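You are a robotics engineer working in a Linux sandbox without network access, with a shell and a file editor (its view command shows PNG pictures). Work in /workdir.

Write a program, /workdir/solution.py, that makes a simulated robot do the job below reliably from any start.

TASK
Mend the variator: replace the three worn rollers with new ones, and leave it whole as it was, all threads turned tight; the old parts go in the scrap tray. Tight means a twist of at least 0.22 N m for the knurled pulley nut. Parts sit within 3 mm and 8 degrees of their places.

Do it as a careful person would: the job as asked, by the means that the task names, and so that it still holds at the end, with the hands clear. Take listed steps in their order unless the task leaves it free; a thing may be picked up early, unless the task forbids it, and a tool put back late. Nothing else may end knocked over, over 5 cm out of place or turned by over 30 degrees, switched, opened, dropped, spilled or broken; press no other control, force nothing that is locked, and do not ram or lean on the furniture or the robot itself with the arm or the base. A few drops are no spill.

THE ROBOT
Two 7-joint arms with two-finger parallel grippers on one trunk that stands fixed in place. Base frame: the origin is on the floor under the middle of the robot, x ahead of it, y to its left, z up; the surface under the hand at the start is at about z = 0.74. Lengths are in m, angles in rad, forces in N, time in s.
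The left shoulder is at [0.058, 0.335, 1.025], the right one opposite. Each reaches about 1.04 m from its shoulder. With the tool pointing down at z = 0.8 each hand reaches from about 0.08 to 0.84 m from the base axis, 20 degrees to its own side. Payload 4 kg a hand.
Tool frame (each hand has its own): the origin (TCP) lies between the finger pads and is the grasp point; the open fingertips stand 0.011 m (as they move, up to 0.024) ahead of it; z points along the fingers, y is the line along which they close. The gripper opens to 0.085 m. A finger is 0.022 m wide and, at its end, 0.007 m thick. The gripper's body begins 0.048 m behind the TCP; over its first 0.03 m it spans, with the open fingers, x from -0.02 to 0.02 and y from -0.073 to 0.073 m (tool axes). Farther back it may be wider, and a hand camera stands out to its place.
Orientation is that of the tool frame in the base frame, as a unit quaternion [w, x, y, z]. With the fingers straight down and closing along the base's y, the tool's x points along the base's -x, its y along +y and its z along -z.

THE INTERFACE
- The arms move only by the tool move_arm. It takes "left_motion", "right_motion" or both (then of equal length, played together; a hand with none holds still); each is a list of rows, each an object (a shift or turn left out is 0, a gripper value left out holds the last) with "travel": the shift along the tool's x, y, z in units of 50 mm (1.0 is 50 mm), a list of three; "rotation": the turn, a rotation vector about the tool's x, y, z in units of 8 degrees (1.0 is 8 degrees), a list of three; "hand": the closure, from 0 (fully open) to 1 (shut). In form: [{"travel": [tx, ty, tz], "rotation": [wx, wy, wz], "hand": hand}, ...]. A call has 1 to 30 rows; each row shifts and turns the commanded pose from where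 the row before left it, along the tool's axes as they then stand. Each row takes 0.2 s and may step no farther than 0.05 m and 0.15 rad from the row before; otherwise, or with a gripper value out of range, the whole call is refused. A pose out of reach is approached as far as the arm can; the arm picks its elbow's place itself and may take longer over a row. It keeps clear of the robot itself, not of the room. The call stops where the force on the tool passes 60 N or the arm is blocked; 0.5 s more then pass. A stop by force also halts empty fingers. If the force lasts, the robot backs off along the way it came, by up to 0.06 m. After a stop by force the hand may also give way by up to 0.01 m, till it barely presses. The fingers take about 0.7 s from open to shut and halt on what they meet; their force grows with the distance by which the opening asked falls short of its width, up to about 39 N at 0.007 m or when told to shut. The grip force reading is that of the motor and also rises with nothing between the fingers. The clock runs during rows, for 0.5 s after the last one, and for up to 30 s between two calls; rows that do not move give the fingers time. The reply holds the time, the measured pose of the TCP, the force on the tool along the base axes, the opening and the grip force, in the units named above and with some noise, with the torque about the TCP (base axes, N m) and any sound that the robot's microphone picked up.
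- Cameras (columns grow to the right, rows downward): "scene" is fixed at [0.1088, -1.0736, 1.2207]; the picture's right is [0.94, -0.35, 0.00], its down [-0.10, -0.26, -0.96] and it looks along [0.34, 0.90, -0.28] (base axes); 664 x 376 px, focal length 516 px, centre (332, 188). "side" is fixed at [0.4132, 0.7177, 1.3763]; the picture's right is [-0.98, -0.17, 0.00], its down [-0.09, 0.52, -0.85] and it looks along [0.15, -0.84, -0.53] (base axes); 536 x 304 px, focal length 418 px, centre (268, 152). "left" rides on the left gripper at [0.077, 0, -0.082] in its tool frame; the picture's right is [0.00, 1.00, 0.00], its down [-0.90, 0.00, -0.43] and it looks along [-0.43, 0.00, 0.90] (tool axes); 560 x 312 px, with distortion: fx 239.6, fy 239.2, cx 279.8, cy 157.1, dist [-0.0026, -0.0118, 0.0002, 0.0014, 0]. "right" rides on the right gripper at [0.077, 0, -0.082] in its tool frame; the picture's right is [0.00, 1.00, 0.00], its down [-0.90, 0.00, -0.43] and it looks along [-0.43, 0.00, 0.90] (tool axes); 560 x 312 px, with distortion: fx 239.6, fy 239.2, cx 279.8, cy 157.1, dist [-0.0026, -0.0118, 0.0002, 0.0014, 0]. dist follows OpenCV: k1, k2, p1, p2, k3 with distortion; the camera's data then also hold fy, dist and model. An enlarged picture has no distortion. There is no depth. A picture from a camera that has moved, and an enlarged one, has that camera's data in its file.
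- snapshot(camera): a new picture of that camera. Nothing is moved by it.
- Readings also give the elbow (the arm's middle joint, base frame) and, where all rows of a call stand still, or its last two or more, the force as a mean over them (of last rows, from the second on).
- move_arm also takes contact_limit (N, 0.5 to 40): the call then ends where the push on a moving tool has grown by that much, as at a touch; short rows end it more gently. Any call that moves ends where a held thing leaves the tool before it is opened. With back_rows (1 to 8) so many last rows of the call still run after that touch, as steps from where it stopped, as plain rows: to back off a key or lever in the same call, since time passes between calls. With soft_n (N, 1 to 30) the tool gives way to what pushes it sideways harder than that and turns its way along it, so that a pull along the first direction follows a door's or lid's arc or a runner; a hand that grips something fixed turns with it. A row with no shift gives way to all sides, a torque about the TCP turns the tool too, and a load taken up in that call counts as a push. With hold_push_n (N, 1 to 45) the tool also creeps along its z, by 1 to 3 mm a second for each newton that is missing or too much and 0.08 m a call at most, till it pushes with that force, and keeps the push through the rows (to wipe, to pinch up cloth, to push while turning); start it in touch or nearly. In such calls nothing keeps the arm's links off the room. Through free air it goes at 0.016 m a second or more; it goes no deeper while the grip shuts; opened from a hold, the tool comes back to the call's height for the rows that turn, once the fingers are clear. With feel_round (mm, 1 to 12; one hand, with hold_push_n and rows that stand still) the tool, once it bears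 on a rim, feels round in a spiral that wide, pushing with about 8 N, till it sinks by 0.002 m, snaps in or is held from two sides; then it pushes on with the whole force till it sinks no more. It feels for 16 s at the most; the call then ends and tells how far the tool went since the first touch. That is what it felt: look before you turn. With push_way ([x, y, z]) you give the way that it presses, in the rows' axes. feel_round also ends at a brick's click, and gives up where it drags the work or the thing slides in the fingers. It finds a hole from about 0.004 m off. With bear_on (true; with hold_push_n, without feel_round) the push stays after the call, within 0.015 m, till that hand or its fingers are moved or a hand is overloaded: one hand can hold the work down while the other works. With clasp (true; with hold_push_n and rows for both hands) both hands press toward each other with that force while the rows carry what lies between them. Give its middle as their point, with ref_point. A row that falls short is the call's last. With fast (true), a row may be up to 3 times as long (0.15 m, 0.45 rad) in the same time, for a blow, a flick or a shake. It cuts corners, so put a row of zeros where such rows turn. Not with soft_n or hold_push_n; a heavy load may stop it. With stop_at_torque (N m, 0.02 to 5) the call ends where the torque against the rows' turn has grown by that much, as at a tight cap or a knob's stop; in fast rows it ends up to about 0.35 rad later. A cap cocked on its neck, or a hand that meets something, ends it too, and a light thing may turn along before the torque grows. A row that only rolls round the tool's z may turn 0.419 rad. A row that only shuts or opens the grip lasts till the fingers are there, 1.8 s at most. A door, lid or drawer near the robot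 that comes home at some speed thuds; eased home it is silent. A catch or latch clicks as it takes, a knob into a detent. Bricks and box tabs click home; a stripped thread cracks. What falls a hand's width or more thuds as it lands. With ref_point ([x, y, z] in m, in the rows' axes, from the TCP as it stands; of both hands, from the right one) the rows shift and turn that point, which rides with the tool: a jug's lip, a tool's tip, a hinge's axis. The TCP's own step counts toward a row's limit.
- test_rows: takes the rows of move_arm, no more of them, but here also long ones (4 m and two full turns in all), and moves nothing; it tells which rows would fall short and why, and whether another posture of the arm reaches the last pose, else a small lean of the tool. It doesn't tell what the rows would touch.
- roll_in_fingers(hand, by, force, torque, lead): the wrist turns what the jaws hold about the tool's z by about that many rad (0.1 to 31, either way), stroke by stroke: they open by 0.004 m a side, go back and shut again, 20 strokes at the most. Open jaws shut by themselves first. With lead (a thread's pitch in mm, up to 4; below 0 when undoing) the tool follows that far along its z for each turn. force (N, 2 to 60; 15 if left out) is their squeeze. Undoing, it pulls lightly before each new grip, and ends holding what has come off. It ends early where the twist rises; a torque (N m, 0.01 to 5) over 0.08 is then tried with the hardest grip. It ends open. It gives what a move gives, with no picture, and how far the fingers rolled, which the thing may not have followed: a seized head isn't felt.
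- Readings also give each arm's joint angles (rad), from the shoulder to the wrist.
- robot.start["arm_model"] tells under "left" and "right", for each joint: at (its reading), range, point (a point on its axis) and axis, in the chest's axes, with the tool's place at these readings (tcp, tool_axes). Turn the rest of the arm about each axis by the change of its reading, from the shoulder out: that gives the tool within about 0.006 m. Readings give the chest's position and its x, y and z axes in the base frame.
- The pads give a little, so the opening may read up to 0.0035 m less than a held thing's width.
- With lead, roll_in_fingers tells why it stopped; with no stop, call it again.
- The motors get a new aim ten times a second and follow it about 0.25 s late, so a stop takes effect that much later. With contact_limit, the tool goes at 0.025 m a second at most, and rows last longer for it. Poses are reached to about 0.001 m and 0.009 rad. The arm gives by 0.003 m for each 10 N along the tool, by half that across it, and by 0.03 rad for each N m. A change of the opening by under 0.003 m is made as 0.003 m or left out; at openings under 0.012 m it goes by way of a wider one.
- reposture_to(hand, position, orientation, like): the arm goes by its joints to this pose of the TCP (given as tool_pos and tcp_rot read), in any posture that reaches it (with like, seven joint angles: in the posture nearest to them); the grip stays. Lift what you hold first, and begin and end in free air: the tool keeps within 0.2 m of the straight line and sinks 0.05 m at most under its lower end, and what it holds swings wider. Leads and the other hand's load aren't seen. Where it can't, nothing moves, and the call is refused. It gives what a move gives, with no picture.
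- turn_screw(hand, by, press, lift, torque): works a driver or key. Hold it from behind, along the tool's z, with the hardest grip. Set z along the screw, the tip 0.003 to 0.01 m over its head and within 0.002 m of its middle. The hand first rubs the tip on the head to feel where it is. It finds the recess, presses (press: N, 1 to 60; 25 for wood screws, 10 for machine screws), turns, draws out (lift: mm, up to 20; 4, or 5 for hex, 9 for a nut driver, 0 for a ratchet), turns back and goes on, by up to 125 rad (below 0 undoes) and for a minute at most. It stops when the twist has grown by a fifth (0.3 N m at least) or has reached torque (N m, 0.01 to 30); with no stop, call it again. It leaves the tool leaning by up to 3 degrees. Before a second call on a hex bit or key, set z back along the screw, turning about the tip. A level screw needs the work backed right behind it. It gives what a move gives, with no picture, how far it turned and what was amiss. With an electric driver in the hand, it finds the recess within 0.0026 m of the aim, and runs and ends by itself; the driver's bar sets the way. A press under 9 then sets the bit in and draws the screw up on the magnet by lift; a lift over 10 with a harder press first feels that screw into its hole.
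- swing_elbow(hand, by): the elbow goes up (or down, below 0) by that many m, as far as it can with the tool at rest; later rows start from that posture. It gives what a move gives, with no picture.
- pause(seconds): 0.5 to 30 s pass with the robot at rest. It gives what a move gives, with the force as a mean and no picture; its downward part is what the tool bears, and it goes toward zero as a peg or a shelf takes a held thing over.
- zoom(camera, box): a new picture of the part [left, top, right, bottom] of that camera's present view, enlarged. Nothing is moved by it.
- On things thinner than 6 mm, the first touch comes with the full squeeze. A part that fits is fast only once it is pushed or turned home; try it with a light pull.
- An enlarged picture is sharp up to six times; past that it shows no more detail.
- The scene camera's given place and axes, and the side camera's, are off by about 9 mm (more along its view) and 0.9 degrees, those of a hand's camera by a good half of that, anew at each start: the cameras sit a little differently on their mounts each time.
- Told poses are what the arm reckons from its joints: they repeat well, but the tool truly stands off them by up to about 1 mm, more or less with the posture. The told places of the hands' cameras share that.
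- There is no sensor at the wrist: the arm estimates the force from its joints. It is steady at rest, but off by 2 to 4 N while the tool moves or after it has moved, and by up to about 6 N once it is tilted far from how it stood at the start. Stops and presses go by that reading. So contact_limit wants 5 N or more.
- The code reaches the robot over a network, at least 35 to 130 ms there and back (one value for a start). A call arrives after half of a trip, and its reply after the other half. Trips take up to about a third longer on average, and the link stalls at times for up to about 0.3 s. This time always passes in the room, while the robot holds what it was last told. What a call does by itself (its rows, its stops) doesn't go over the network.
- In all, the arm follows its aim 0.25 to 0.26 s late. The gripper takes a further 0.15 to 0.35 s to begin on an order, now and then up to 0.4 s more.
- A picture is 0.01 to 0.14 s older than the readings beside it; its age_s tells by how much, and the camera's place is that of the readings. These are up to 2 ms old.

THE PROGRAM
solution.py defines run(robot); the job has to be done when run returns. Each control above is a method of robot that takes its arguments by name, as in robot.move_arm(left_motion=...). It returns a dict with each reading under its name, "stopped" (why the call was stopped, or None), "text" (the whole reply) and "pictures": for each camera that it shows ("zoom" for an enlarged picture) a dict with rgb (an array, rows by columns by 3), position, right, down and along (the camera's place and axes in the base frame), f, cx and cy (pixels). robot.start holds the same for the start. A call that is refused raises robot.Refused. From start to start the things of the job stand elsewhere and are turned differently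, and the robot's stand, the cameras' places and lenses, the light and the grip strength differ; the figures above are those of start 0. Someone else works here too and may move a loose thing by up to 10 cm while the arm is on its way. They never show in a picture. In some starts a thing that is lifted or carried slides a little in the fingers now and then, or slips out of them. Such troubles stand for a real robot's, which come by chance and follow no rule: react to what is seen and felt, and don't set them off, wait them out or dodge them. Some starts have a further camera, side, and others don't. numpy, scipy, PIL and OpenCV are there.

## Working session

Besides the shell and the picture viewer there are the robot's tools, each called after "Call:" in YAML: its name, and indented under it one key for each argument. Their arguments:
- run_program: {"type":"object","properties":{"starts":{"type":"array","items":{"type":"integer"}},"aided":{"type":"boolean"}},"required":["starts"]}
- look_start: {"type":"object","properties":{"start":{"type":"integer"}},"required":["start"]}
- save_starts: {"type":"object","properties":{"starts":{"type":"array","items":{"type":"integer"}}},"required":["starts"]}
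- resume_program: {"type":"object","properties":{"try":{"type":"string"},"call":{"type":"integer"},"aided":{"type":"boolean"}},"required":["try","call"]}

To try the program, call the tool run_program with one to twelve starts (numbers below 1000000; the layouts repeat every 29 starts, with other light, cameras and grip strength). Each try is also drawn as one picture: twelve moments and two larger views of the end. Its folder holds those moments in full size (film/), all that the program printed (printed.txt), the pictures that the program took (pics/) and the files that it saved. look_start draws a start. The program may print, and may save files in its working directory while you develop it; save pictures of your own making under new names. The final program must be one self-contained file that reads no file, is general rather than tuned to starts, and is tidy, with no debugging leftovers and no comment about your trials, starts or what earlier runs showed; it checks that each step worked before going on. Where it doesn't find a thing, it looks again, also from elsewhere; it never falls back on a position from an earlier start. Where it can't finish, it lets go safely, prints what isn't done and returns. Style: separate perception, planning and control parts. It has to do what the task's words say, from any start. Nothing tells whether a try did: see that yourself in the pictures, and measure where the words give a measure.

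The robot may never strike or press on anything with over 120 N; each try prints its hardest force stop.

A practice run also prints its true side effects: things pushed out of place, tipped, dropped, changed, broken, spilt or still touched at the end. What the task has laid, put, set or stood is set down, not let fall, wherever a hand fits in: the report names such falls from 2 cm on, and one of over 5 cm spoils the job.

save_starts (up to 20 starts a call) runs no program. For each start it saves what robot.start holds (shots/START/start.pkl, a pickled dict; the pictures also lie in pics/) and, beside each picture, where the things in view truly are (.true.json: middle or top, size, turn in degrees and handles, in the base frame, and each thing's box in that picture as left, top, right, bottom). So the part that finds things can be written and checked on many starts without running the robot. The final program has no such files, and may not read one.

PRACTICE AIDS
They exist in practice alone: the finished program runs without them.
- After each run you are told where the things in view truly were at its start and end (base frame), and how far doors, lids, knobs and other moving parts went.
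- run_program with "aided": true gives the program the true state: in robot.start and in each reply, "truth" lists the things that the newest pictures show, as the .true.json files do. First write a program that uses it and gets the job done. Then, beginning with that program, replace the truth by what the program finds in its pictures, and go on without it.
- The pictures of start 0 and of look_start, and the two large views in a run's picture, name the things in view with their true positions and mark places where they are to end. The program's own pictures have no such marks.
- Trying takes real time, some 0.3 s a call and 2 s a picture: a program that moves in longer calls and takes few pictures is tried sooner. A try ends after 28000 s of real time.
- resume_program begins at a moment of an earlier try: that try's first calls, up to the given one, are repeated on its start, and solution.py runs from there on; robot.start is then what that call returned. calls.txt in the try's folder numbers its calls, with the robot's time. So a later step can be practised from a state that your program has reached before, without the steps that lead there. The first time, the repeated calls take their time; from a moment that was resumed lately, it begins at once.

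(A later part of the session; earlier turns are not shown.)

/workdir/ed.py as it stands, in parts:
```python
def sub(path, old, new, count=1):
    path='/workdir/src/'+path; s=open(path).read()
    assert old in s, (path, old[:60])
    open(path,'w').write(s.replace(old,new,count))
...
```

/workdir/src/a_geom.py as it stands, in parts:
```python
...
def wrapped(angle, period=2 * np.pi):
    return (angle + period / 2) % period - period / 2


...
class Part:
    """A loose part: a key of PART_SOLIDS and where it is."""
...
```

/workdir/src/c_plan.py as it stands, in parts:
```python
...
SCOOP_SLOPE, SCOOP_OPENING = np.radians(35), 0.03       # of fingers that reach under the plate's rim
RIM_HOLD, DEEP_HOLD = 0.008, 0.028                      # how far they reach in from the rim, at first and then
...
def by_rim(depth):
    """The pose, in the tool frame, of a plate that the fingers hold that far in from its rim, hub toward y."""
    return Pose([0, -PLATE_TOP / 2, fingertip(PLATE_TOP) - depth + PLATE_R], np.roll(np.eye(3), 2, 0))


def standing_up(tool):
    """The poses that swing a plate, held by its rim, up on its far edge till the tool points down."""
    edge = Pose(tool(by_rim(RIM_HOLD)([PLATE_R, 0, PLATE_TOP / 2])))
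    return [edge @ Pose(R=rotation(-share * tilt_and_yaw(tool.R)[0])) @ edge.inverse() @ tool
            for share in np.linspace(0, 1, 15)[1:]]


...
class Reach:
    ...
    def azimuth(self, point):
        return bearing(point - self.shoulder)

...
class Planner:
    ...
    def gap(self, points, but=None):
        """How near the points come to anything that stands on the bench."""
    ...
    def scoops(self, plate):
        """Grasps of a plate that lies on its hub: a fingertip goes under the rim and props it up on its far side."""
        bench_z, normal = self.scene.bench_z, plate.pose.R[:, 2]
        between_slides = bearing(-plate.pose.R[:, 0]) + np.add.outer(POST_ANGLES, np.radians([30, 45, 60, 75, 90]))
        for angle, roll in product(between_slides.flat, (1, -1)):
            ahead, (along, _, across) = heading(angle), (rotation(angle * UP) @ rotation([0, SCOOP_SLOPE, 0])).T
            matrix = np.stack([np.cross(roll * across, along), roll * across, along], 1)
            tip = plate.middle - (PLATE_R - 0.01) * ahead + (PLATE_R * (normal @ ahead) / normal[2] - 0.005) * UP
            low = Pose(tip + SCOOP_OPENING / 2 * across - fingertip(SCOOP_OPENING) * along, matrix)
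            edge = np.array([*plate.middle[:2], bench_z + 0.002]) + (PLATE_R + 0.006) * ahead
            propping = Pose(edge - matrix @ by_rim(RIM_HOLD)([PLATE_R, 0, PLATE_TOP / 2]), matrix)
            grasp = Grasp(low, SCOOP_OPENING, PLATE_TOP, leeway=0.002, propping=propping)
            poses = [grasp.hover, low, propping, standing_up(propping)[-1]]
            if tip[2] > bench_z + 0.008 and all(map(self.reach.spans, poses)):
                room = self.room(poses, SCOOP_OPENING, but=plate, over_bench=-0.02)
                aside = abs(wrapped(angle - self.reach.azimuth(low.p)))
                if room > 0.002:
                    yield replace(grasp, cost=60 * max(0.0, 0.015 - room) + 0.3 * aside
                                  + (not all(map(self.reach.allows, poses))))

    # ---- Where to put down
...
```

```bash
cd /workdir; sed -n 1,320p src/e_job.py
```

```text
# ======================================================================================
# The job
# ======================================================================================

LOOSENING_TORQUE, RUNNING_TORQUE, TIGHTENING_TORQUE = 1.0, 0.2, 0.4
LOOK_DISTANCE, SURVEY_DISTANCE = 0.19, 0.34
COUNTS = {"plate": 1, "nut": 1, "new roller": 3, "worn roller": 3}
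MOST_FAILURES, MOST_STEPS = 8, 150

PLATE_SWEEPS = (0.02, 0.03, 0.05, 0.07, 0.09)                     # past the posts, till the slides find them
ROLLER_NUDGES = (0, 0.0008, -0.0008, 0.0016, -0.0016)             # across a channel, till the roller finds it


class Job:
    """The steps of the repair. One hand, the nearer, does the work; the other fetches what is out of its reach."""

    def __init__(self, robot):
        self.robot = robot
        self.scene = Scene()
        self.hands = [Hand(robot, side, self.scene) for side in ("left", "right")]
        self.hand, self.helper = self.hands
        self.surveyed = self.channels_checked = self.tray_checked = self.tight = False
        self.searches = Counter()       # for each kind, the searches in a row that found nothing
        self.misfit = None              # the held part, if it has to be set down and gripped anew
        self.nut_seat_z = None
        self.last_trouble_at = None
        self.unseen_at = None           # where a measured part did not show from over it; it may be hidden from there

    # ---- What to do next

    @property
    def renewed(self):
        return self.scene.channels is not None and self.scene.channels.count("new roller") == 3

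    def missing(self):
        """The kinds of which a part is not accounted for."""
        scene = self.scene
        known = ([part.kind for part in scene.parts + [hand.held for hand in self.hands] if part]
                 + scene.fitted + (scene.channels or ["worn roller"] * 3))
        return [kind for kind, count in COUNTS.items() if known.count(kind) < count]

    def next_step(self):
        """The step that the state of things calls for, with its arguments; None when the job is done."""
        scene, hand = self.scene, self.hand
        strays = list(filter(scene.astray, scene.parts))
        if not hand.eye.calibrated:
            return self.find_variator,
        if self.helper.held:
            return self.put_aside, self.helper
        if hand.held:
            return self.step_with(hand.held)
        if not self.surveyed:
            return self.survey,
        if strays:
            return self.take_loose, strays[0]
        for kind in self.missing():
            if kind != "worn roller" or self.searches[kind] < 2:
                return self.find_missing, kind
        if not scene.fitted and not self.channels_checked:
            return self.look_in_channels,
        if not self.renewed:
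            if scene.fitted:
                return (self.take_off_nut if "nut" in scene.fitted else self.take_off_plate),
            if "worn roller" in scene.channels:
                return self.take_out_roller, scene.channels.index("worn roller")
            return self.take_new_roller, scene.channels.index(None)
        for kind in FLAT_KINDS:
            if kind not in scene.fitted:
                return self.take_loose, scene.loose(kind)[0]
        if not self.tight:
            return self.tighten_nut,
        return None if self.tray_checked else (self.look_in_tray,)

    def step_with(self, held):
        scene = self.scene
        if held.kind == "worn roller":
            return self.put_in_tray,
        if held is not self.misfit:
            if held.kind == "new roller" and not scene.fitted and None in scene.channels:
                return self.seat_roller, scene.channels.index(None)
            if held.kind == "plate" and self.renewed:
                return self.seat_plate,
            if held.kind == "nut" and self.renewed and scene.fitted:
                return self.start_nut,
        return self.put_aside, self.hand

    def run(self):
        """Works till the job is done or the same step keeps failing. Gives what went wrong, if it is not done."""
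        failures = Counter()
        for _ in range(MOST_STEPS):
            step = self.next_step()
            if step is None:
                return None
            try:
                step[0](*step[1:])
            except (Trouble, self.robot.Refused) as trouble:
                failures[step[0]] += 1
                if failures[step[0]] >= MOST_FAILURES:
                    return str(trouble)
                self.recover(afresh=failures[step[0]] % 3 == 0)
        return "the work does not come to an end"

    def recover(self, afresh):
        """After a step went wrong: gets the hands clear, or right away, and doubts what may have changed."""
        for hand in self.hands:
            with suppress(Trouble, self.robot.Refused):
                if hand.lost_at is not None:
                    self.last_trouble_at, hand.lost_at, self.channels_checked = hand.lost_at, None, False
                if hand.plan.room([hand.tool], hand.opening, hand.held) < 0.015:
                    hand.back_off()
                if not hand.held:
                    hand.open(max(hand.opening, 0.03))
                    hand.straighten()
                if (afresh or hand is self.helper) and not hand.held:
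                    self.rest(hand)

    def withdraw(self):
        """Sets down whatever is still held and takes both hands away."""
        for hand in self.hands:
            with suppress(Trouble, self.robot.Refused):
                if hand.held:
                    self.put_aside(hand)
            with suppress(Trouble, self.robot.Refused):
                if hand.held:
                    hand.let_go()
            with suppress(Trouble, self.robot.Refused):
                self.rest(hand)

    def undone(self):
        """What is left of the job, in words."""
        scene = self.scene
        scrapped = sum(scene.in_tray(part.pose.p) for part in scene.loose("worn roller"))
        return [words for words, done in (("the new rollers are not all in", self.renewed),
                                          ("the worn rollers are not all in the tray", scrapped >= 3),
                                          ("the ramp plate is off", "plate" in scene.fitted),
                                          ("the nut is not tight", self.tight)) if not done]

    # ---- Finding things

    def find_variator(self):
        scene = self.scene
        for hand in self.hands:
            hand.straighten()
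        for shift in ([0, 0, 0], [0.1, 0, 0], [0, 0.12, 0], [-0.15, 0, 0.03]):
            sightings = []
            for hand, sign in zip(self.hands, (1, -1)):
                if any(shift):
                    hand.slide(hand.reach.raised(hand.tool.shifted(np.multiply(shift, [1, sign, 1])), 0), BRISK)
                view = hand.look()
                sightings.append((*spot_variator(view), view))
            scene.variator, score, view = max(sightings, key=lambda sighting: sighting[1])
            if score > 0.3:
                scene.note_leaflet(view)
                self.hand, self.helper = sorted(self.hands, key=lambda h: apart(h.reach.shoulder, scene.variator.p))
                self.rest(self.helper)
                scene.variator = self.calibrate(self.hand)
                return
        raise Trouble("the variator is not in sight")

    def rest(self, hand):
        """Takes a hand up and out of the way, to its own side."""
        side = np.sign(hand.reach.shoulder[1])
        point = hand.reach.shoulder + [0.52, side * 0.21, 0]
        if np.linalg.norm(hand.tool.p - point) > 0.02:
            hand.travel(Pose(point, attitude(hand.reach.facing(point, np.clip(hand.twist, 1.2, 2 * np.pi - 1.2)))))

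    def calibrate(self, hand):
        """Looks at the variator from several sides to learn how the camera sits. Gives the variator's pose."""
        scene, views, sightings = self.scene, [], []
        guess, twists = scene.variator, np.linspace(1.1, 2 * np.pi - 1.1, 3)[::1 if hand.twist < np.pi else -1]
        hand.eye.error = Pose()
        hand.open(FULL_OPENING)
        for distance, stands, tilts in ((0.3, twists[:2], (0.35, 0.5, 0.7)), (LOOK_DISTANCE, twists[::-1], TILTS)):
            for pose in hand.plan.viewpoints(guess(BOSS_TOP * UP), distance, stands, hand.opening, None, tilts, 0.06):
                hand.travel(pose)
                views.append(hand.look(guess(0.05 * UP), 0.105))
                sightings.append(sight_variator(views[-1], scene.outline(), guess))
                guess = Pose.upright([*sightings[-1].p[:2], BENCH_Z], sightings[-1].yaw)
        if len(views) < 3:
            raise Trouble("the variator cannot be seen from enough sides")
        pose, share = calibrate(views, scene.outline(), sightings)
        if share < 0.4:
            raise Trouble("the variator does not look as it should")
        hand.open(0.045)
        fingers = sight_fingers(hand.look(hand.tool([0, 0, 0.01]), 0.026))
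        if fingers is None:
            raise Trouble("the camera does not show the fingertips")
        hand.eye.fingers, hand.eye.calibrated = fingers, True
        return pose

    def inspect(self, hand, point, distance=LOOK_DISTANCE):
        """Brings the camera over the point and notes what it shows."""
        pose = hand.plan.viewpoint(point, distance, hand.twist, hand.opening, hand.held)
        if pose is None:
            raise Trouble("a place cannot be looked at")
        hand.travel(pose)
        self.scene.note(hand.look(), self.missing())

    def search(self, near, found, thorough=0.0):
        """Looks over the bench outward from a point, at least as far as thorough, till found() says so."""
        scene, hand, shoulder = self.scene, self.hand, self.hand.reach.shoulder
        scene.seen[:] = False
        x, y = np.meshgrid(np.arange(0.22, 0.86, 0.08), np.arange(-0.64, 0.65, 0.08))
        points = np.stack([x.ravel(), y.ravel(), np.full(x.size, scene.bench_z)], 1)
        for point in sorted(points, key=lambda p: apart(p, near)):
            if found() and apart(point, near) > thorough:
                break
            if (scene.unseen(point) and abs(point[1] - shoulder[1]) < 0.72 and apart(point, shoulder) > 0.28
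                    and hand.plan.viewpoint(point, SURVEY_DISTANCE, np.pi, hand.opening)):
                with suppress(Trouble):
                    self.inspect(hand, point, SURVEY_DISTANCE)
        return found()

    def survey(self):
        scene = self.scene
        scene.bench_z, scene.leaflet = scene.variator.p[2], None
        if not self.search(scene.variator.p, lambda: scene.tray and not self.missing(), 0.24):
            raise Trouble("the tray and three new rollers are not all in sight")
        self.surveyed = True

    def find_missing(self, kind):
        """Looks on top of the variator if the missing part can have fallen there, and else searches the bench."""
        scene = self.scene
        if len(scene.fitted) == (kind == "nut") and (kind in FLAT_KINDS or scene.channels):
            scene.note_fallen(self.two_views(self.hand, scene.variator(BOSS_TOP * UP), 0.06 + SIZE[kind], 0.07), kind)
        near = scene.variator.p if self.last_trouble_at is None else self.last_trouble_at
        if kind in self.missing() and not self.search(near, lambda: kind not in self.missing()):
            scene.refuted.clear()
            self.searches[kind] += 1
            raise Trouble(f"a {kind} cannot be found")
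        self.searches[kind] = 0

    def two_views(self, hand, point, radius, depth=0.035):
        """Enlarged views of a point from two sides, or from one if there is no other."""
        views, pose = [], None
        for turn in (0, 1.7):
            twist = hand.twist + np.copysign(turn, np.pi - hand.twist)
            pose = hand.plan.viewpoint(point, LOOK_DISTANCE, twist, hand.opening, hand.held, depth, pose)
            if pose is not None:
                hand.travel(pose)
                views.append(hand.look(point, radius))
        if not views:
            raise Trouble("a place cannot be looked at")
        return views

    def measure(self, hand, part):
        """Finds exactly how a loose part lies. One that is not found is forgotten."""
        scene = self.scene
        self.last_trouble_at = part.pose.p
        hand.open(WIDTH[part.kind] + 0.013)
        with suppress(Trouble):
            self.inspect(hand, part.middle)
            if part in scene.parts:
                views = self.two_views(hand, part.middle, SIZE[part.kind] + 0.02)
                for view in views:
                    view.hide(scene.screens(part))
                pose = locate(part, views, scene.bench_z)
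                if pose is not None:
                    part.pose = pose
                    return
                scene.refuted.append(part.pose.p)
        self.forget(part)
        raise Trouble(f"the {part.kind} is not where it was")

    def forget(self, part):
        self.scene.parts = [other for other in self.scene.parts if other is not part]

    def sight_in(self, point, radius):
        """The variator's pose as the camera shows it from here: the arm's errors differ from place to place."""
        scene = self.scene
        view = self.hand.look(point, radius)
        pose = fit_outline([view], scene.outline(), scene.variator, [0.001, 0.001, 0, 0, 0, 0.002])
        if agreement([view], scene.outline(), pose) < 0.4:
            raise Trouble("the variator does not look as it should")
        return pose

    # ---- Taking and putting

    def take(self, hand, part, grasp):
        """Picks a loose part up, after a last look from over it."""
        if part.kind == "nut" and part.pose.R[:, 2] @ grasp.tool.R[:, 2] > 0:
            part.pose = part.pose @ Pose(NUT_TOP * UP, FINGERS_DOWN)
        hand.open(grasp.opening)
        hand.travel(grasp.hover)
        view = hand.look(part.middle, SIZE[part.kind] + 0.012)
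        view.hide(self.scene.screens(part))
        pose = locate_again(part, view)
        if pose is None and (self.unseen_at is None or apart(self.unseen_at, part.middle) > 0.002):
            self.unseen_at = part.middle
            raise Trouble(f"the {part.kind} has been moved")
        pose = pose or part.pose
        shift = Pose.upright(pose.p, turn_between(part, pose)) @ Pose(-part.pose.p)
        part.pose, tool = shift @ part.pose, shift @ grasp.tool
        hand.close_in(replace(grasp, tool=tool), part)
        self.channels_checked &= not self.scene.perched(part)
        self.forget(part)
        for pose in hand.plan.way_up(hand.tool, hand.held):
            hand.slide(pose)

    def scoop_up(self, hand, plate, grasp):
        """Picks up a plate that lies on its hub: lifts its rim, stands it on its edge and takes a deeper hold."""
        hand.open(grasp.opening)
        if hand.reach.allows(grasp.hover):
            hand.travel(grasp.hover)
        else:
            hand.swing_over(grasp.hover)
            hand.slide(grasp.hover, LADEN)
        hand.touch(grasp.tool, 0.003)
        hand.slide(grasp.propping, 0.004)
        self.forget(plate)
        hub_down = Pose(R=rotation(np.pi * (grasp.tool.R[2, 1] > 0) * UP))
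        hand.grip(Part("plate", hand.tool @ hub_down @ by_rim(RIM_HOLD)), grasp)
        hand.play(standing_up(hand.tool))
        hand.open(0.014)
        hand.touch(hand.tool.shifted((RIM_HOLD - DEEP_HOLD) * UP), 0.004)
        hand.grip(Part("plate", hand.tool @ hub_down @ by_rim(DEEP_HOLD)), grasp)
        hand.back_off()

    def lay_flat(self, hand):
        """Sets a plate that is held by its rim on its far edge, hub up, and lets it down on the lower finger."""
```

```bash
cd /workdir; sed -n 320,603p src/e_job.py
```

```text
        """Sets a plate that is held by its rim on its far edge, hub up, and lets it down on the lower finger."""
        point, grasp = hand.plan.laying_spot(hand.held, hand.tool)
        propping = grasp.propping @ Pose((DEEP_HOLD - RIM_HOLD) * UP)
        hand.travel(propping.shifted(0.02 * UP))
        hand.touch(propping.shifted(-0.003 * UP), 0.0025)
        hand.open(grasp.opening)
        self.scene.parts.append(Part("plate", Pose(point)))
        hand.slide(grasp.tool, 0.004)
        hand.back_off()
        hand.straighten()

    def fetch(self, part, proper_grasp):
        """Picks a part up with the grasp that its next step needs, or else in any way."""
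        hand = self.hand
        if hand.plan.viewpoint(part.middle, LOOK_DISTANCE, np.pi, hand.opening):
            self.measure(hand, part)
            grasp = proper_grasp(part)
            if grasp:
                self.take(hand, part, grasp)
                return
        self.take_anyhow(part)

    def take_anyhow(self, part):
        """Picks a part up in any way, with whichever hand reaches it, to be set down elsewhere."""
        hand, grasp = self.hand, self.hand.plan.any_grasp(part)
        other = self.helper.plan.any_grasp(part)
        if other and (grasp is None or other.tool.tilt + other.cost < grasp.tool.tilt + grasp.cost - 0.6):
            hand = self.helper
            self.rest(self.hand)
            if not hand.eye.calibrated:
                self.calibrate(hand)
            self.measure(hand, part)
            grasp = hand.plan.any_grasp(part)
        if grasp is None:
            self.forget(part)
            self.scene.refuted.append(part.pose.p)
            raise Trouble(f"the {part.kind} cannot be gripped")
        (self.scoop_up if grasp.propping else self.take)(hand, part, grasp)
        self.misfit = hand.held

    def take_loose(self, part):
        """Picks up the nut or the plate, or a roller that has come to lie where it must not stay."""
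        self.fetch(part, self.hand.plan.top_grasp if part.kind in FLAT_KINDS else lambda _: None)

    def check_hold(self, hand):
        """Looks at how the part sits in the fingers. Tells whether that could be made out."""
        held = hand.held
        pose = locate_held(held, hand.look(hand.tool(held.pose.p), SIZE[held.kind] + 0.008, at_load=True))
        if pose is None:
            self.misfit = held
        else:
            held.pose = pose
        return pose is not None

    def put_down(self, hand, pose, ground):
        """Sets the held part down at a tool pose, if that place still looks and feels free."""
        held, rest = hand.held, pose @ hand.held.pose
        hand.travel(pose.shifted(HOVER * UP))
        floor = np.array([*rest.p[:2], self.scene.bench_z + TRAY_FLOOR * (ground == "tray")])
        free = looks_free(hand.look(), ground, floor, SIZE[held.kind] + 0.004)
        if free:
            plain_hold = self.check_hold(hand)
            pose = Pose(rest.p - pose.R @ held.pose.p, pose.R)
            if plain_hold:
                hand.slide(pose.shifted(0.03 * UP))
            hand.touch(pose.shifted(-0.003 * UP), 0.0025)
            free = hand.tool.p[2] < pose.p[2] + 0.012 or not plain_hold
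        if not free:
            self.scene.shunned.append(floor)
            self.inspect(hand, floor, SURVEY_DISTANCE)
            raise Trouble(f"the place for the {held.kind} is not free")
        self.scene.parts.append(Part(held.kind, Pose.upright([*rest.p[:2], floor[2]], rest.yaw) if held.kind in FLAT_KINDS
                                     else Pose(rest.p, hand.tool.R @ held.pose.R)))
        hand.open(hand.opening + 0.009)
        hand.back_off()

    def put_aside(self, hand):
        held = hand.held
        if held.kind == "plate" and held.pose.tilt > 1:
            self.lay_flat(hand)
        else:
            self.put_down(hand, hand.plan.free_spot(held, hand.tool, hand.opening + 0.009, self.hand.reach), "bench")
        if hand is self.helper:
            self.rest(hand)

    def put_in_tray(self):
        hand = self.hand
        self.put_down(hand, hand.plan.tray_spot(hand.held, hand.tool, hand.opening + 0.009), "tray")
        self.look_in_tray()

    def look_in_tray(self):
        self.inspect(self.hand, self.scene.tray.p, 0.24)
        self.tray_checked = self.tight

    def refuse(self):
        """Gives up putting the held part in as it is gripped now."""
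        self.misfit, self.channels_checked = self.hand.held, False
        raise Trouble(f"the {self.misfit.kind} does not go in")

    # ---- Nut and plate

    def over_axis(self, kind):
        """The grasp on the seated nut or plate."""
        seat = self.scene.seat(kind)
        return flat_grasp(Part(kind, seat), self.hand.reach.facing(seat.p))

    def hover_over(self, kind):
        """Brings the open hand over the nut or the plate on the shaft. Gives that part as it sits."""
        hand, scene = self.hand, self.scene
        grasp, seat = self.over_axis(kind), scene.seat(kind)
        hand.open(grasp.opening)
        hand.travel(grasp.hover)
        pose = on_axis(hand.look(seat.p, SIZE[kind] + 0.018), kind, seat)
        if pose is None:
            scene.fitted.remove(kind)
            raise Trouble(f"the {kind} is not on the shaft")
        return Part(kind, pose)

    def take_off_nut(self):
        hand, scene = self.hand, self.scene
        if self.nut_seat_z is None:
            hand.travel(self.over_axis("nut").hover)
            scene.variator = self.sight_in(scene.seat("plate").p, 0.075)
            self.nut_seat_z = self.hover_over("nut").pose.p[2]
        for _ in range(8):
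            nut = self.hover_over("nut")
            turns_left = (self.nut_seat_z + THREAD_LENGTH - nut.pose.p[2]) / THREAD_PITCH
            hand.arrive(flat_grasp(nut, hand.reach.facing(nut.pose.p)).tool)
            if turns_left < 1 and self.lift_nut():
                return
            if "come off" in hand.spin(-18, LOOSENING_TORQUE if turns_left > 4 else RUNNING_TORQUE) and self.lift_nut():
                return
            hand.back_off(0.02)
        raise Trouble("the nut does not come off")

    def lift_nut(self):
        """Grips the nut between the fingers and pulls lightly. Tells whether it came away."""
        hand, scene = self.hand, self.scene
        grip = self.over_axis("nut")
        pose = on_axis(hand.look(scene.seat("nut")(0.012 * UP), 0.035), "nut", scene.seat("nut"))
        hand.grip(Part("nut", pose or scene.seat("nut").shifted((hand.tool.p - grip.tool.p) * UP)), grip)
        scene.fitted.remove("nut")
        if not hand.pull() or hand.touch(hand.tool.shifted(0.01 * UP), 0.004):
            scene.fitted.append("nut")
            hand.open(grip.opening)
        return hand.held is not None

    def take_off_plate(self):
        hand, scene = self.hand, self.scene
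        plate = self.hover_over("plate")
        hand.close_in(flat_grasp(plate, hand.reach.facing(plate.pose.p)), plate)
        scene.fitted.remove("plate")
        self.channels_checked = False
        if hand.touch(hand.tool.shifted(0.04 * UP), 0.004, TUG):
            scene.fitted.append("plate")
            hand.open(self.over_axis("plate").opening)
            raise Trouble("the plate sticks")

    def lower_on_shaft(self, rise, entry, shoulder):
        """Lowers the held part from entry toward a rise over its seat, past the edge that holds it over shoulder.

        Gives the tool's pose with the part at that rise.
        """
        hand, held = self.hand, self.hand.held
        seat = self.scene.seat(held.kind)
        period = 2 * np.pi / 3 if held.kind == "plate" else 1e-6

        def goal_near(tool):
            yaw = (tool @ held.pose).yaw
            return Pose.upright(seat(rise * UP), yaw + wrapped(seat.yaw - yaw, period)) @ held.pose.inverse()

        hand.travel(goal_near(self.over_axis(held.kind).tool).shifted((HOVER - rise) * UP))
        self.check_hold(hand)
        if held is self.misfit or held.pose.tilt > 0.15:
            self.refuse()
        goal = goal_near(hand.tool)
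        hand.arrive(goal.shifted(entry * UP))
        hand.touch(goal.shifted(-0.002 * UP))
        for _ in range(3):
            if hand.tool.p[2] < goal.p[2] + shoulder:
                return goal
            hand.feel_in()
        self.refuse()

    def seat_plate(self):
        hand, scene = self.hand, self.scene
        goal = self.lower_on_shaft(0, 0.034, 0.012)
        for sweep in PLATE_SWEEPS:
            if hand.tool.p[2] > goal.p[2] + 0.003:
                self.check_hold(hand)
                askew = wrapped((hand.tool @ hand.held.pose).yaw - scene.variator.yaw, POST_ANGLES[1])
                hand.press_and_turn(askew + np.copysign(sweep, askew))
        if hand.tool.p[2] > goal.p[2] + 0.003:
            self.refuse()
        hand.open(self.over_axis("plate").opening)
        scene.fitted.append("plate")
        hand.back_off()
        plate = self.hover_over("plate")
        if plate.pose.p[2] > scene.seat("plate").p[2] + 0.002:
            scene.fitted.remove("plate")
            scene.parts.append(plate)
            raise Trouble("the plate is not down on its seat")

    def start_nut(self):
        self.lower_on_shaft(THREAD_LENGTH, 0.008, 0.002)
        self.hand.open(self.over_axis("nut").opening)
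        self.scene.fitted.append("nut")
        self.hand.back_off(0.02)

    def tighten_nut(self):
        hand, twisted = self.hand, False
        for _ in range(9):
            nut = self.hover_over("nut")
            if twisted and nut.pose.p[2] < self.nut_seat_z + 0.0008:
                self.tight = True
                return
            hand.arrive(flat_grasp(nut, hand.reach.facing(nut.pose.p)).tool)
            twisted = "torque" in hand.spin(18, TIGHTENING_TORQUE)
            hand.back_off(0.02)
        raise Trouble("the nut does not run down tight")

    # ---- Rollers

    def look_in_channels(self):
        """Checks what the channels hold. At first sight, what is not yellow is worn."""
        scene = self.scene
        seen = slot_contents(self.two_views(self.hand, scene.variator(SLOT_Z * UP), 0.07, 0.07), scene.variator)
        if seen.count("sound roller") != 3:
            raise Trouble("the channels do not look as they should")
        before = scene.channels or ["sound roller" if now == "sound roller" else "worn roller" for now in seen]
        scene.channels = [None if was == "new roller" != now else was for now, was in zip(seen, before)]
        self.channels_checked = True

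    def over_channel(self, index):
        """Brings the hand over a channel. Gives the roller's place there, as seen from here, and the grasp."""
        hand, scene = self.hand, self.scene
        hand.travel(hand.plan.slot_grasp(scene.slot(index)).hover)
        slot = self.sight_in(scene.slot(index).p, 0.045) @ scene.variator.inverse() @ scene.slot(index)
        return slot, hand.plan.slot_grasp(slot)

    def take_out_roller(self, index):
        hand, scene = self.hand, self.scene
        hand.open(hand.plan.slot_grasp(scene.slot(index)).opening)
        slot, grasp = self.over_channel(index)
        hand.close_in(grasp, Part("worn roller", slot))
        scene.channels[index] = None
        hand.slide(hand.tool.shifted(HOVER * UP))

    def take_new_roller(self, index):
        hand, scene = self.hand, self.scene
        offset = hand.plan.slot_grasp(scene.slot(index)).tool.local(scene.slot(index).p)[0]
        nearest = min(scene.loose("new roller"), key=lambda part: apart(part.pose.p, hand.reach.shoulder))
        self.fetch(nearest, lambda roller: hand.plan.ends_grasp(roller, offset))

    def seat_roller(self, index):
        hand, scene = self.hand, self.scene
        slot, grasp = self.over_channel(index)
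        self.check_hold(hand)
        slid = hand.held.pose.p - grasp.tool.local(slot.p)
        crosswise = hand.opening > 2 * ROLLER_HALF + 0.002
        if hand.held is self.misfit or crosswise or abs(slid[0]) > 0.0018 or not -0.004 < slid[2] < 0.006:
            self.misfit = hand.held
            return
        goal = grasp.tool @ Pose(-slid)
        for nudge in ROLLER_NUDGES:
            aim = goal @ Pose([0, nudge, 0])
            hand.arrive(aim.shifted(0.013 * UP))
            hand.touch(aim.shifted(-0.002 * UP))
            if hand.tool.p[2] < goal.p[2] + 0.004:
                break
        else:
            self.refuse()
        hand.open(grasp.opening)
        scene.channels[index] = "new roller"
        self.channels_checked = not self.renewed
        hand.back_off()


def run(robot):
    job = Job(robot)
    trouble = job.run()
    job.withdraw()
    if job.undone():
        print(f"Not done: {'; '.join(job.undone())}." + (f" Reason: {trouble}." if trouble else ""))
```

```bash
cd /workdir; cat > e_.py <<'EOF'
from ed import *
sub(C,'''            poses = [grasp.hover, low, propping, standing_up(propping)[-1]]
            if tip[2] > bench_z + 0.008 and all(map(self.reach.spans, poses)):
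                room = self.room(poses, SCOOP_OPENING, but=plate, over_bench=-0.02)
                aside = abs(wrapped(angle - self.reach.azimuth(low.p)))
                if room > 0.002:
                    yield replace(grasp, cost=60 * max(0.0, 0.015 - room) + 0.3 * aside
                                  + (not all(map(self.reach.allows, poses))))
''','''            swing = [propping, *standing_up(propping)[1::4]]
            poses = [grasp.hover, low, propping, swing[-1]]
            if tip[2] > bench_z + 0.008 and all(map(self.reach.spans, poses)):
                room = self.room(poses, SCOOP_OPENING, but=plate, over_bench=-0.02)
                if room > 0.002:
                    swept = np.vstack([placed_points for pose in swing
                                       for placed_points in [Part("plate", pose @ by_rim(RIM_HOLD, low)).points]])
                    room = min(room, self.gap(swept, plate) + 0.005)
                    aside = abs(wrapped(angle - self.reach.azimuth(low.p)))
                    yield replace(grasp, cost=60 * max(0.0, 0.015 - room) + 0.3 * aside
                                  + (not all(map(self.reach.allows, poses))))
''')
EOF
cat ed.py; cat x6.py; grep -n "by_rim" src/*.py
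```

```text
def sub(path, old, new, count=1):
    path='/workdir/src/'+path; s=open(path).read()
    assert old in s, (path, old[:60])
    open(path,'w').write(s.replace(old,new,count))
def between(path, a, b, new):
    path='/workdir/src/'+path; s=open(path).read(); i=s.index(a); j=s.index(b,i) if b else len(s)
    open(path,'w').write(s[:i]+new+s[j:])
B,C,D,J,A,Z='b_percep.py','c_plan.py','d_control.py','e_job.py','a_geom.py','z_dev.py'
_scoop = Job.scoop_up
def _scoop2(self, hand, plate, grasp):
    try:
        _scoop(self, hand, plate, grasp)
    finally:
        hand.robot.zoom(camera="scene", box=[100, 100, 600, 376])
        t = _S["truth"].get("ramp plate")
        if t:
            q = hand.tool.local(t[0]["centre"])
            print(f"depth true {(PLATE_R - q[2] + fingertip(0.003)) * 1000:.0f} x {q[0] * 1000:.0f} o {hand.opening:.4f}", end="; ")
Job.scoop_up = _scoop2

def EXPERIMENT(robot):
    job = Job(robot)
    while not (job.hand.held and job.hand.held.kind == "plate"):
        step = job.next_step()
        try:
            step[0](*step[1:])
        except Trouble:
            job.recover(False)
    hand, scene = job.hand, job.scene
    for cycle in range(6):
        robot.zoom(camera="scene", box=[100, 100, 600, 376])
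        nut = scene.loose("nut")[0]
        hand.travel(Pose([*nut.pose.p[:2], 0.9], attitude(hand.reach.facing(nut.pose.p))))
        robot.zoom(camera="scene", box=[0, 0, 664, 376])
        point = np.array(_S["truth"].get("knurled pulley nut", [{"centre": nut.pose.p}])[0]["centre"]) * [1, 1, 0] + (scene.bench_z + NUT_TOP) * UP
        nut.pose.p[:2] = point[:2]
        job.check_hold(hand)
        lying_there = Pose.upright(point, (hand.tool @ hand.held.pose).yaw)
        goal = lying_there @ hand.held.pose.inverse()
        hand.slide(goal.shifted(0.02 * UP)); hand.touch(goal.shifted(-0.002 * UP)); hand.open(0.045); hand.back_off()
        fake = Part("plate", lying_there @ Pose(PLATE_TOP * UP, rotation([np.pi, 0, 0])))
        scene.parts = [p for p in scene.parts if p is not nut] + [fake]
        try:
            job.scoop_up(hand, fake, hand.plan.any_grasp(fake))
            scene.parts.append(nut)
            job.lay_flat(hand)
        except (Trouble, robot.Refused) as trouble:
            print("staging:", trouble)
            scene.parts += [nut] * (nut not in scene.parts)
            job.recover(False)
        print("\ncycle", cycle, end=": ")
        for _ in range(9):
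            plates = scene.loose("plate")
            if plates and plates[0].pose.R[2, 2] > 0.99 and not job.helper.held and not hand.held:
                step = job.take_loose, plates[0]
            elif hand.held and hand.held.pose.tilt < 0.5 and hand.held is not job.misfit:
                print("OK", end="")
                break
            else:
                job.channels_checked, scene.channels = True, scene.channels or ["worn roller", "sound roller"] * 3
                step = job.next_step()
            try:
                step[0](*step[1:])
            except (Trouble, robot.Refused) as trouble:
                print(f"[{step[0].__name__}: {str(trouble)[:50]}]", end=" ")
                job.recover(False)
        else:
            break
    print()
    _S["brief"].clear()
src/c_plan.py:57:def by_rim(depth):
src/c_plan.py:64:    edge = Pose(tool(by_rim(RIM_HOLD)([PLATE_R, 0, PLATE_TOP / 2])))
src/c_plan.py:300:            propping = Pose(edge - matrix @ by_rim(RIM_HOLD)([PLATE_R, 0, PLATE_TOP / 2]), matrix)
src/e_job.py:312:        hand.grip(Part("plate", hand.tool @ hub_down @ by_rim(RIM_HOLD)), grasp)
src/e_job.py:316:        hand.grip(Part("plate", hand.tool @ hub_down @ by_rim(DEEP_HOLD)), grasp)
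```

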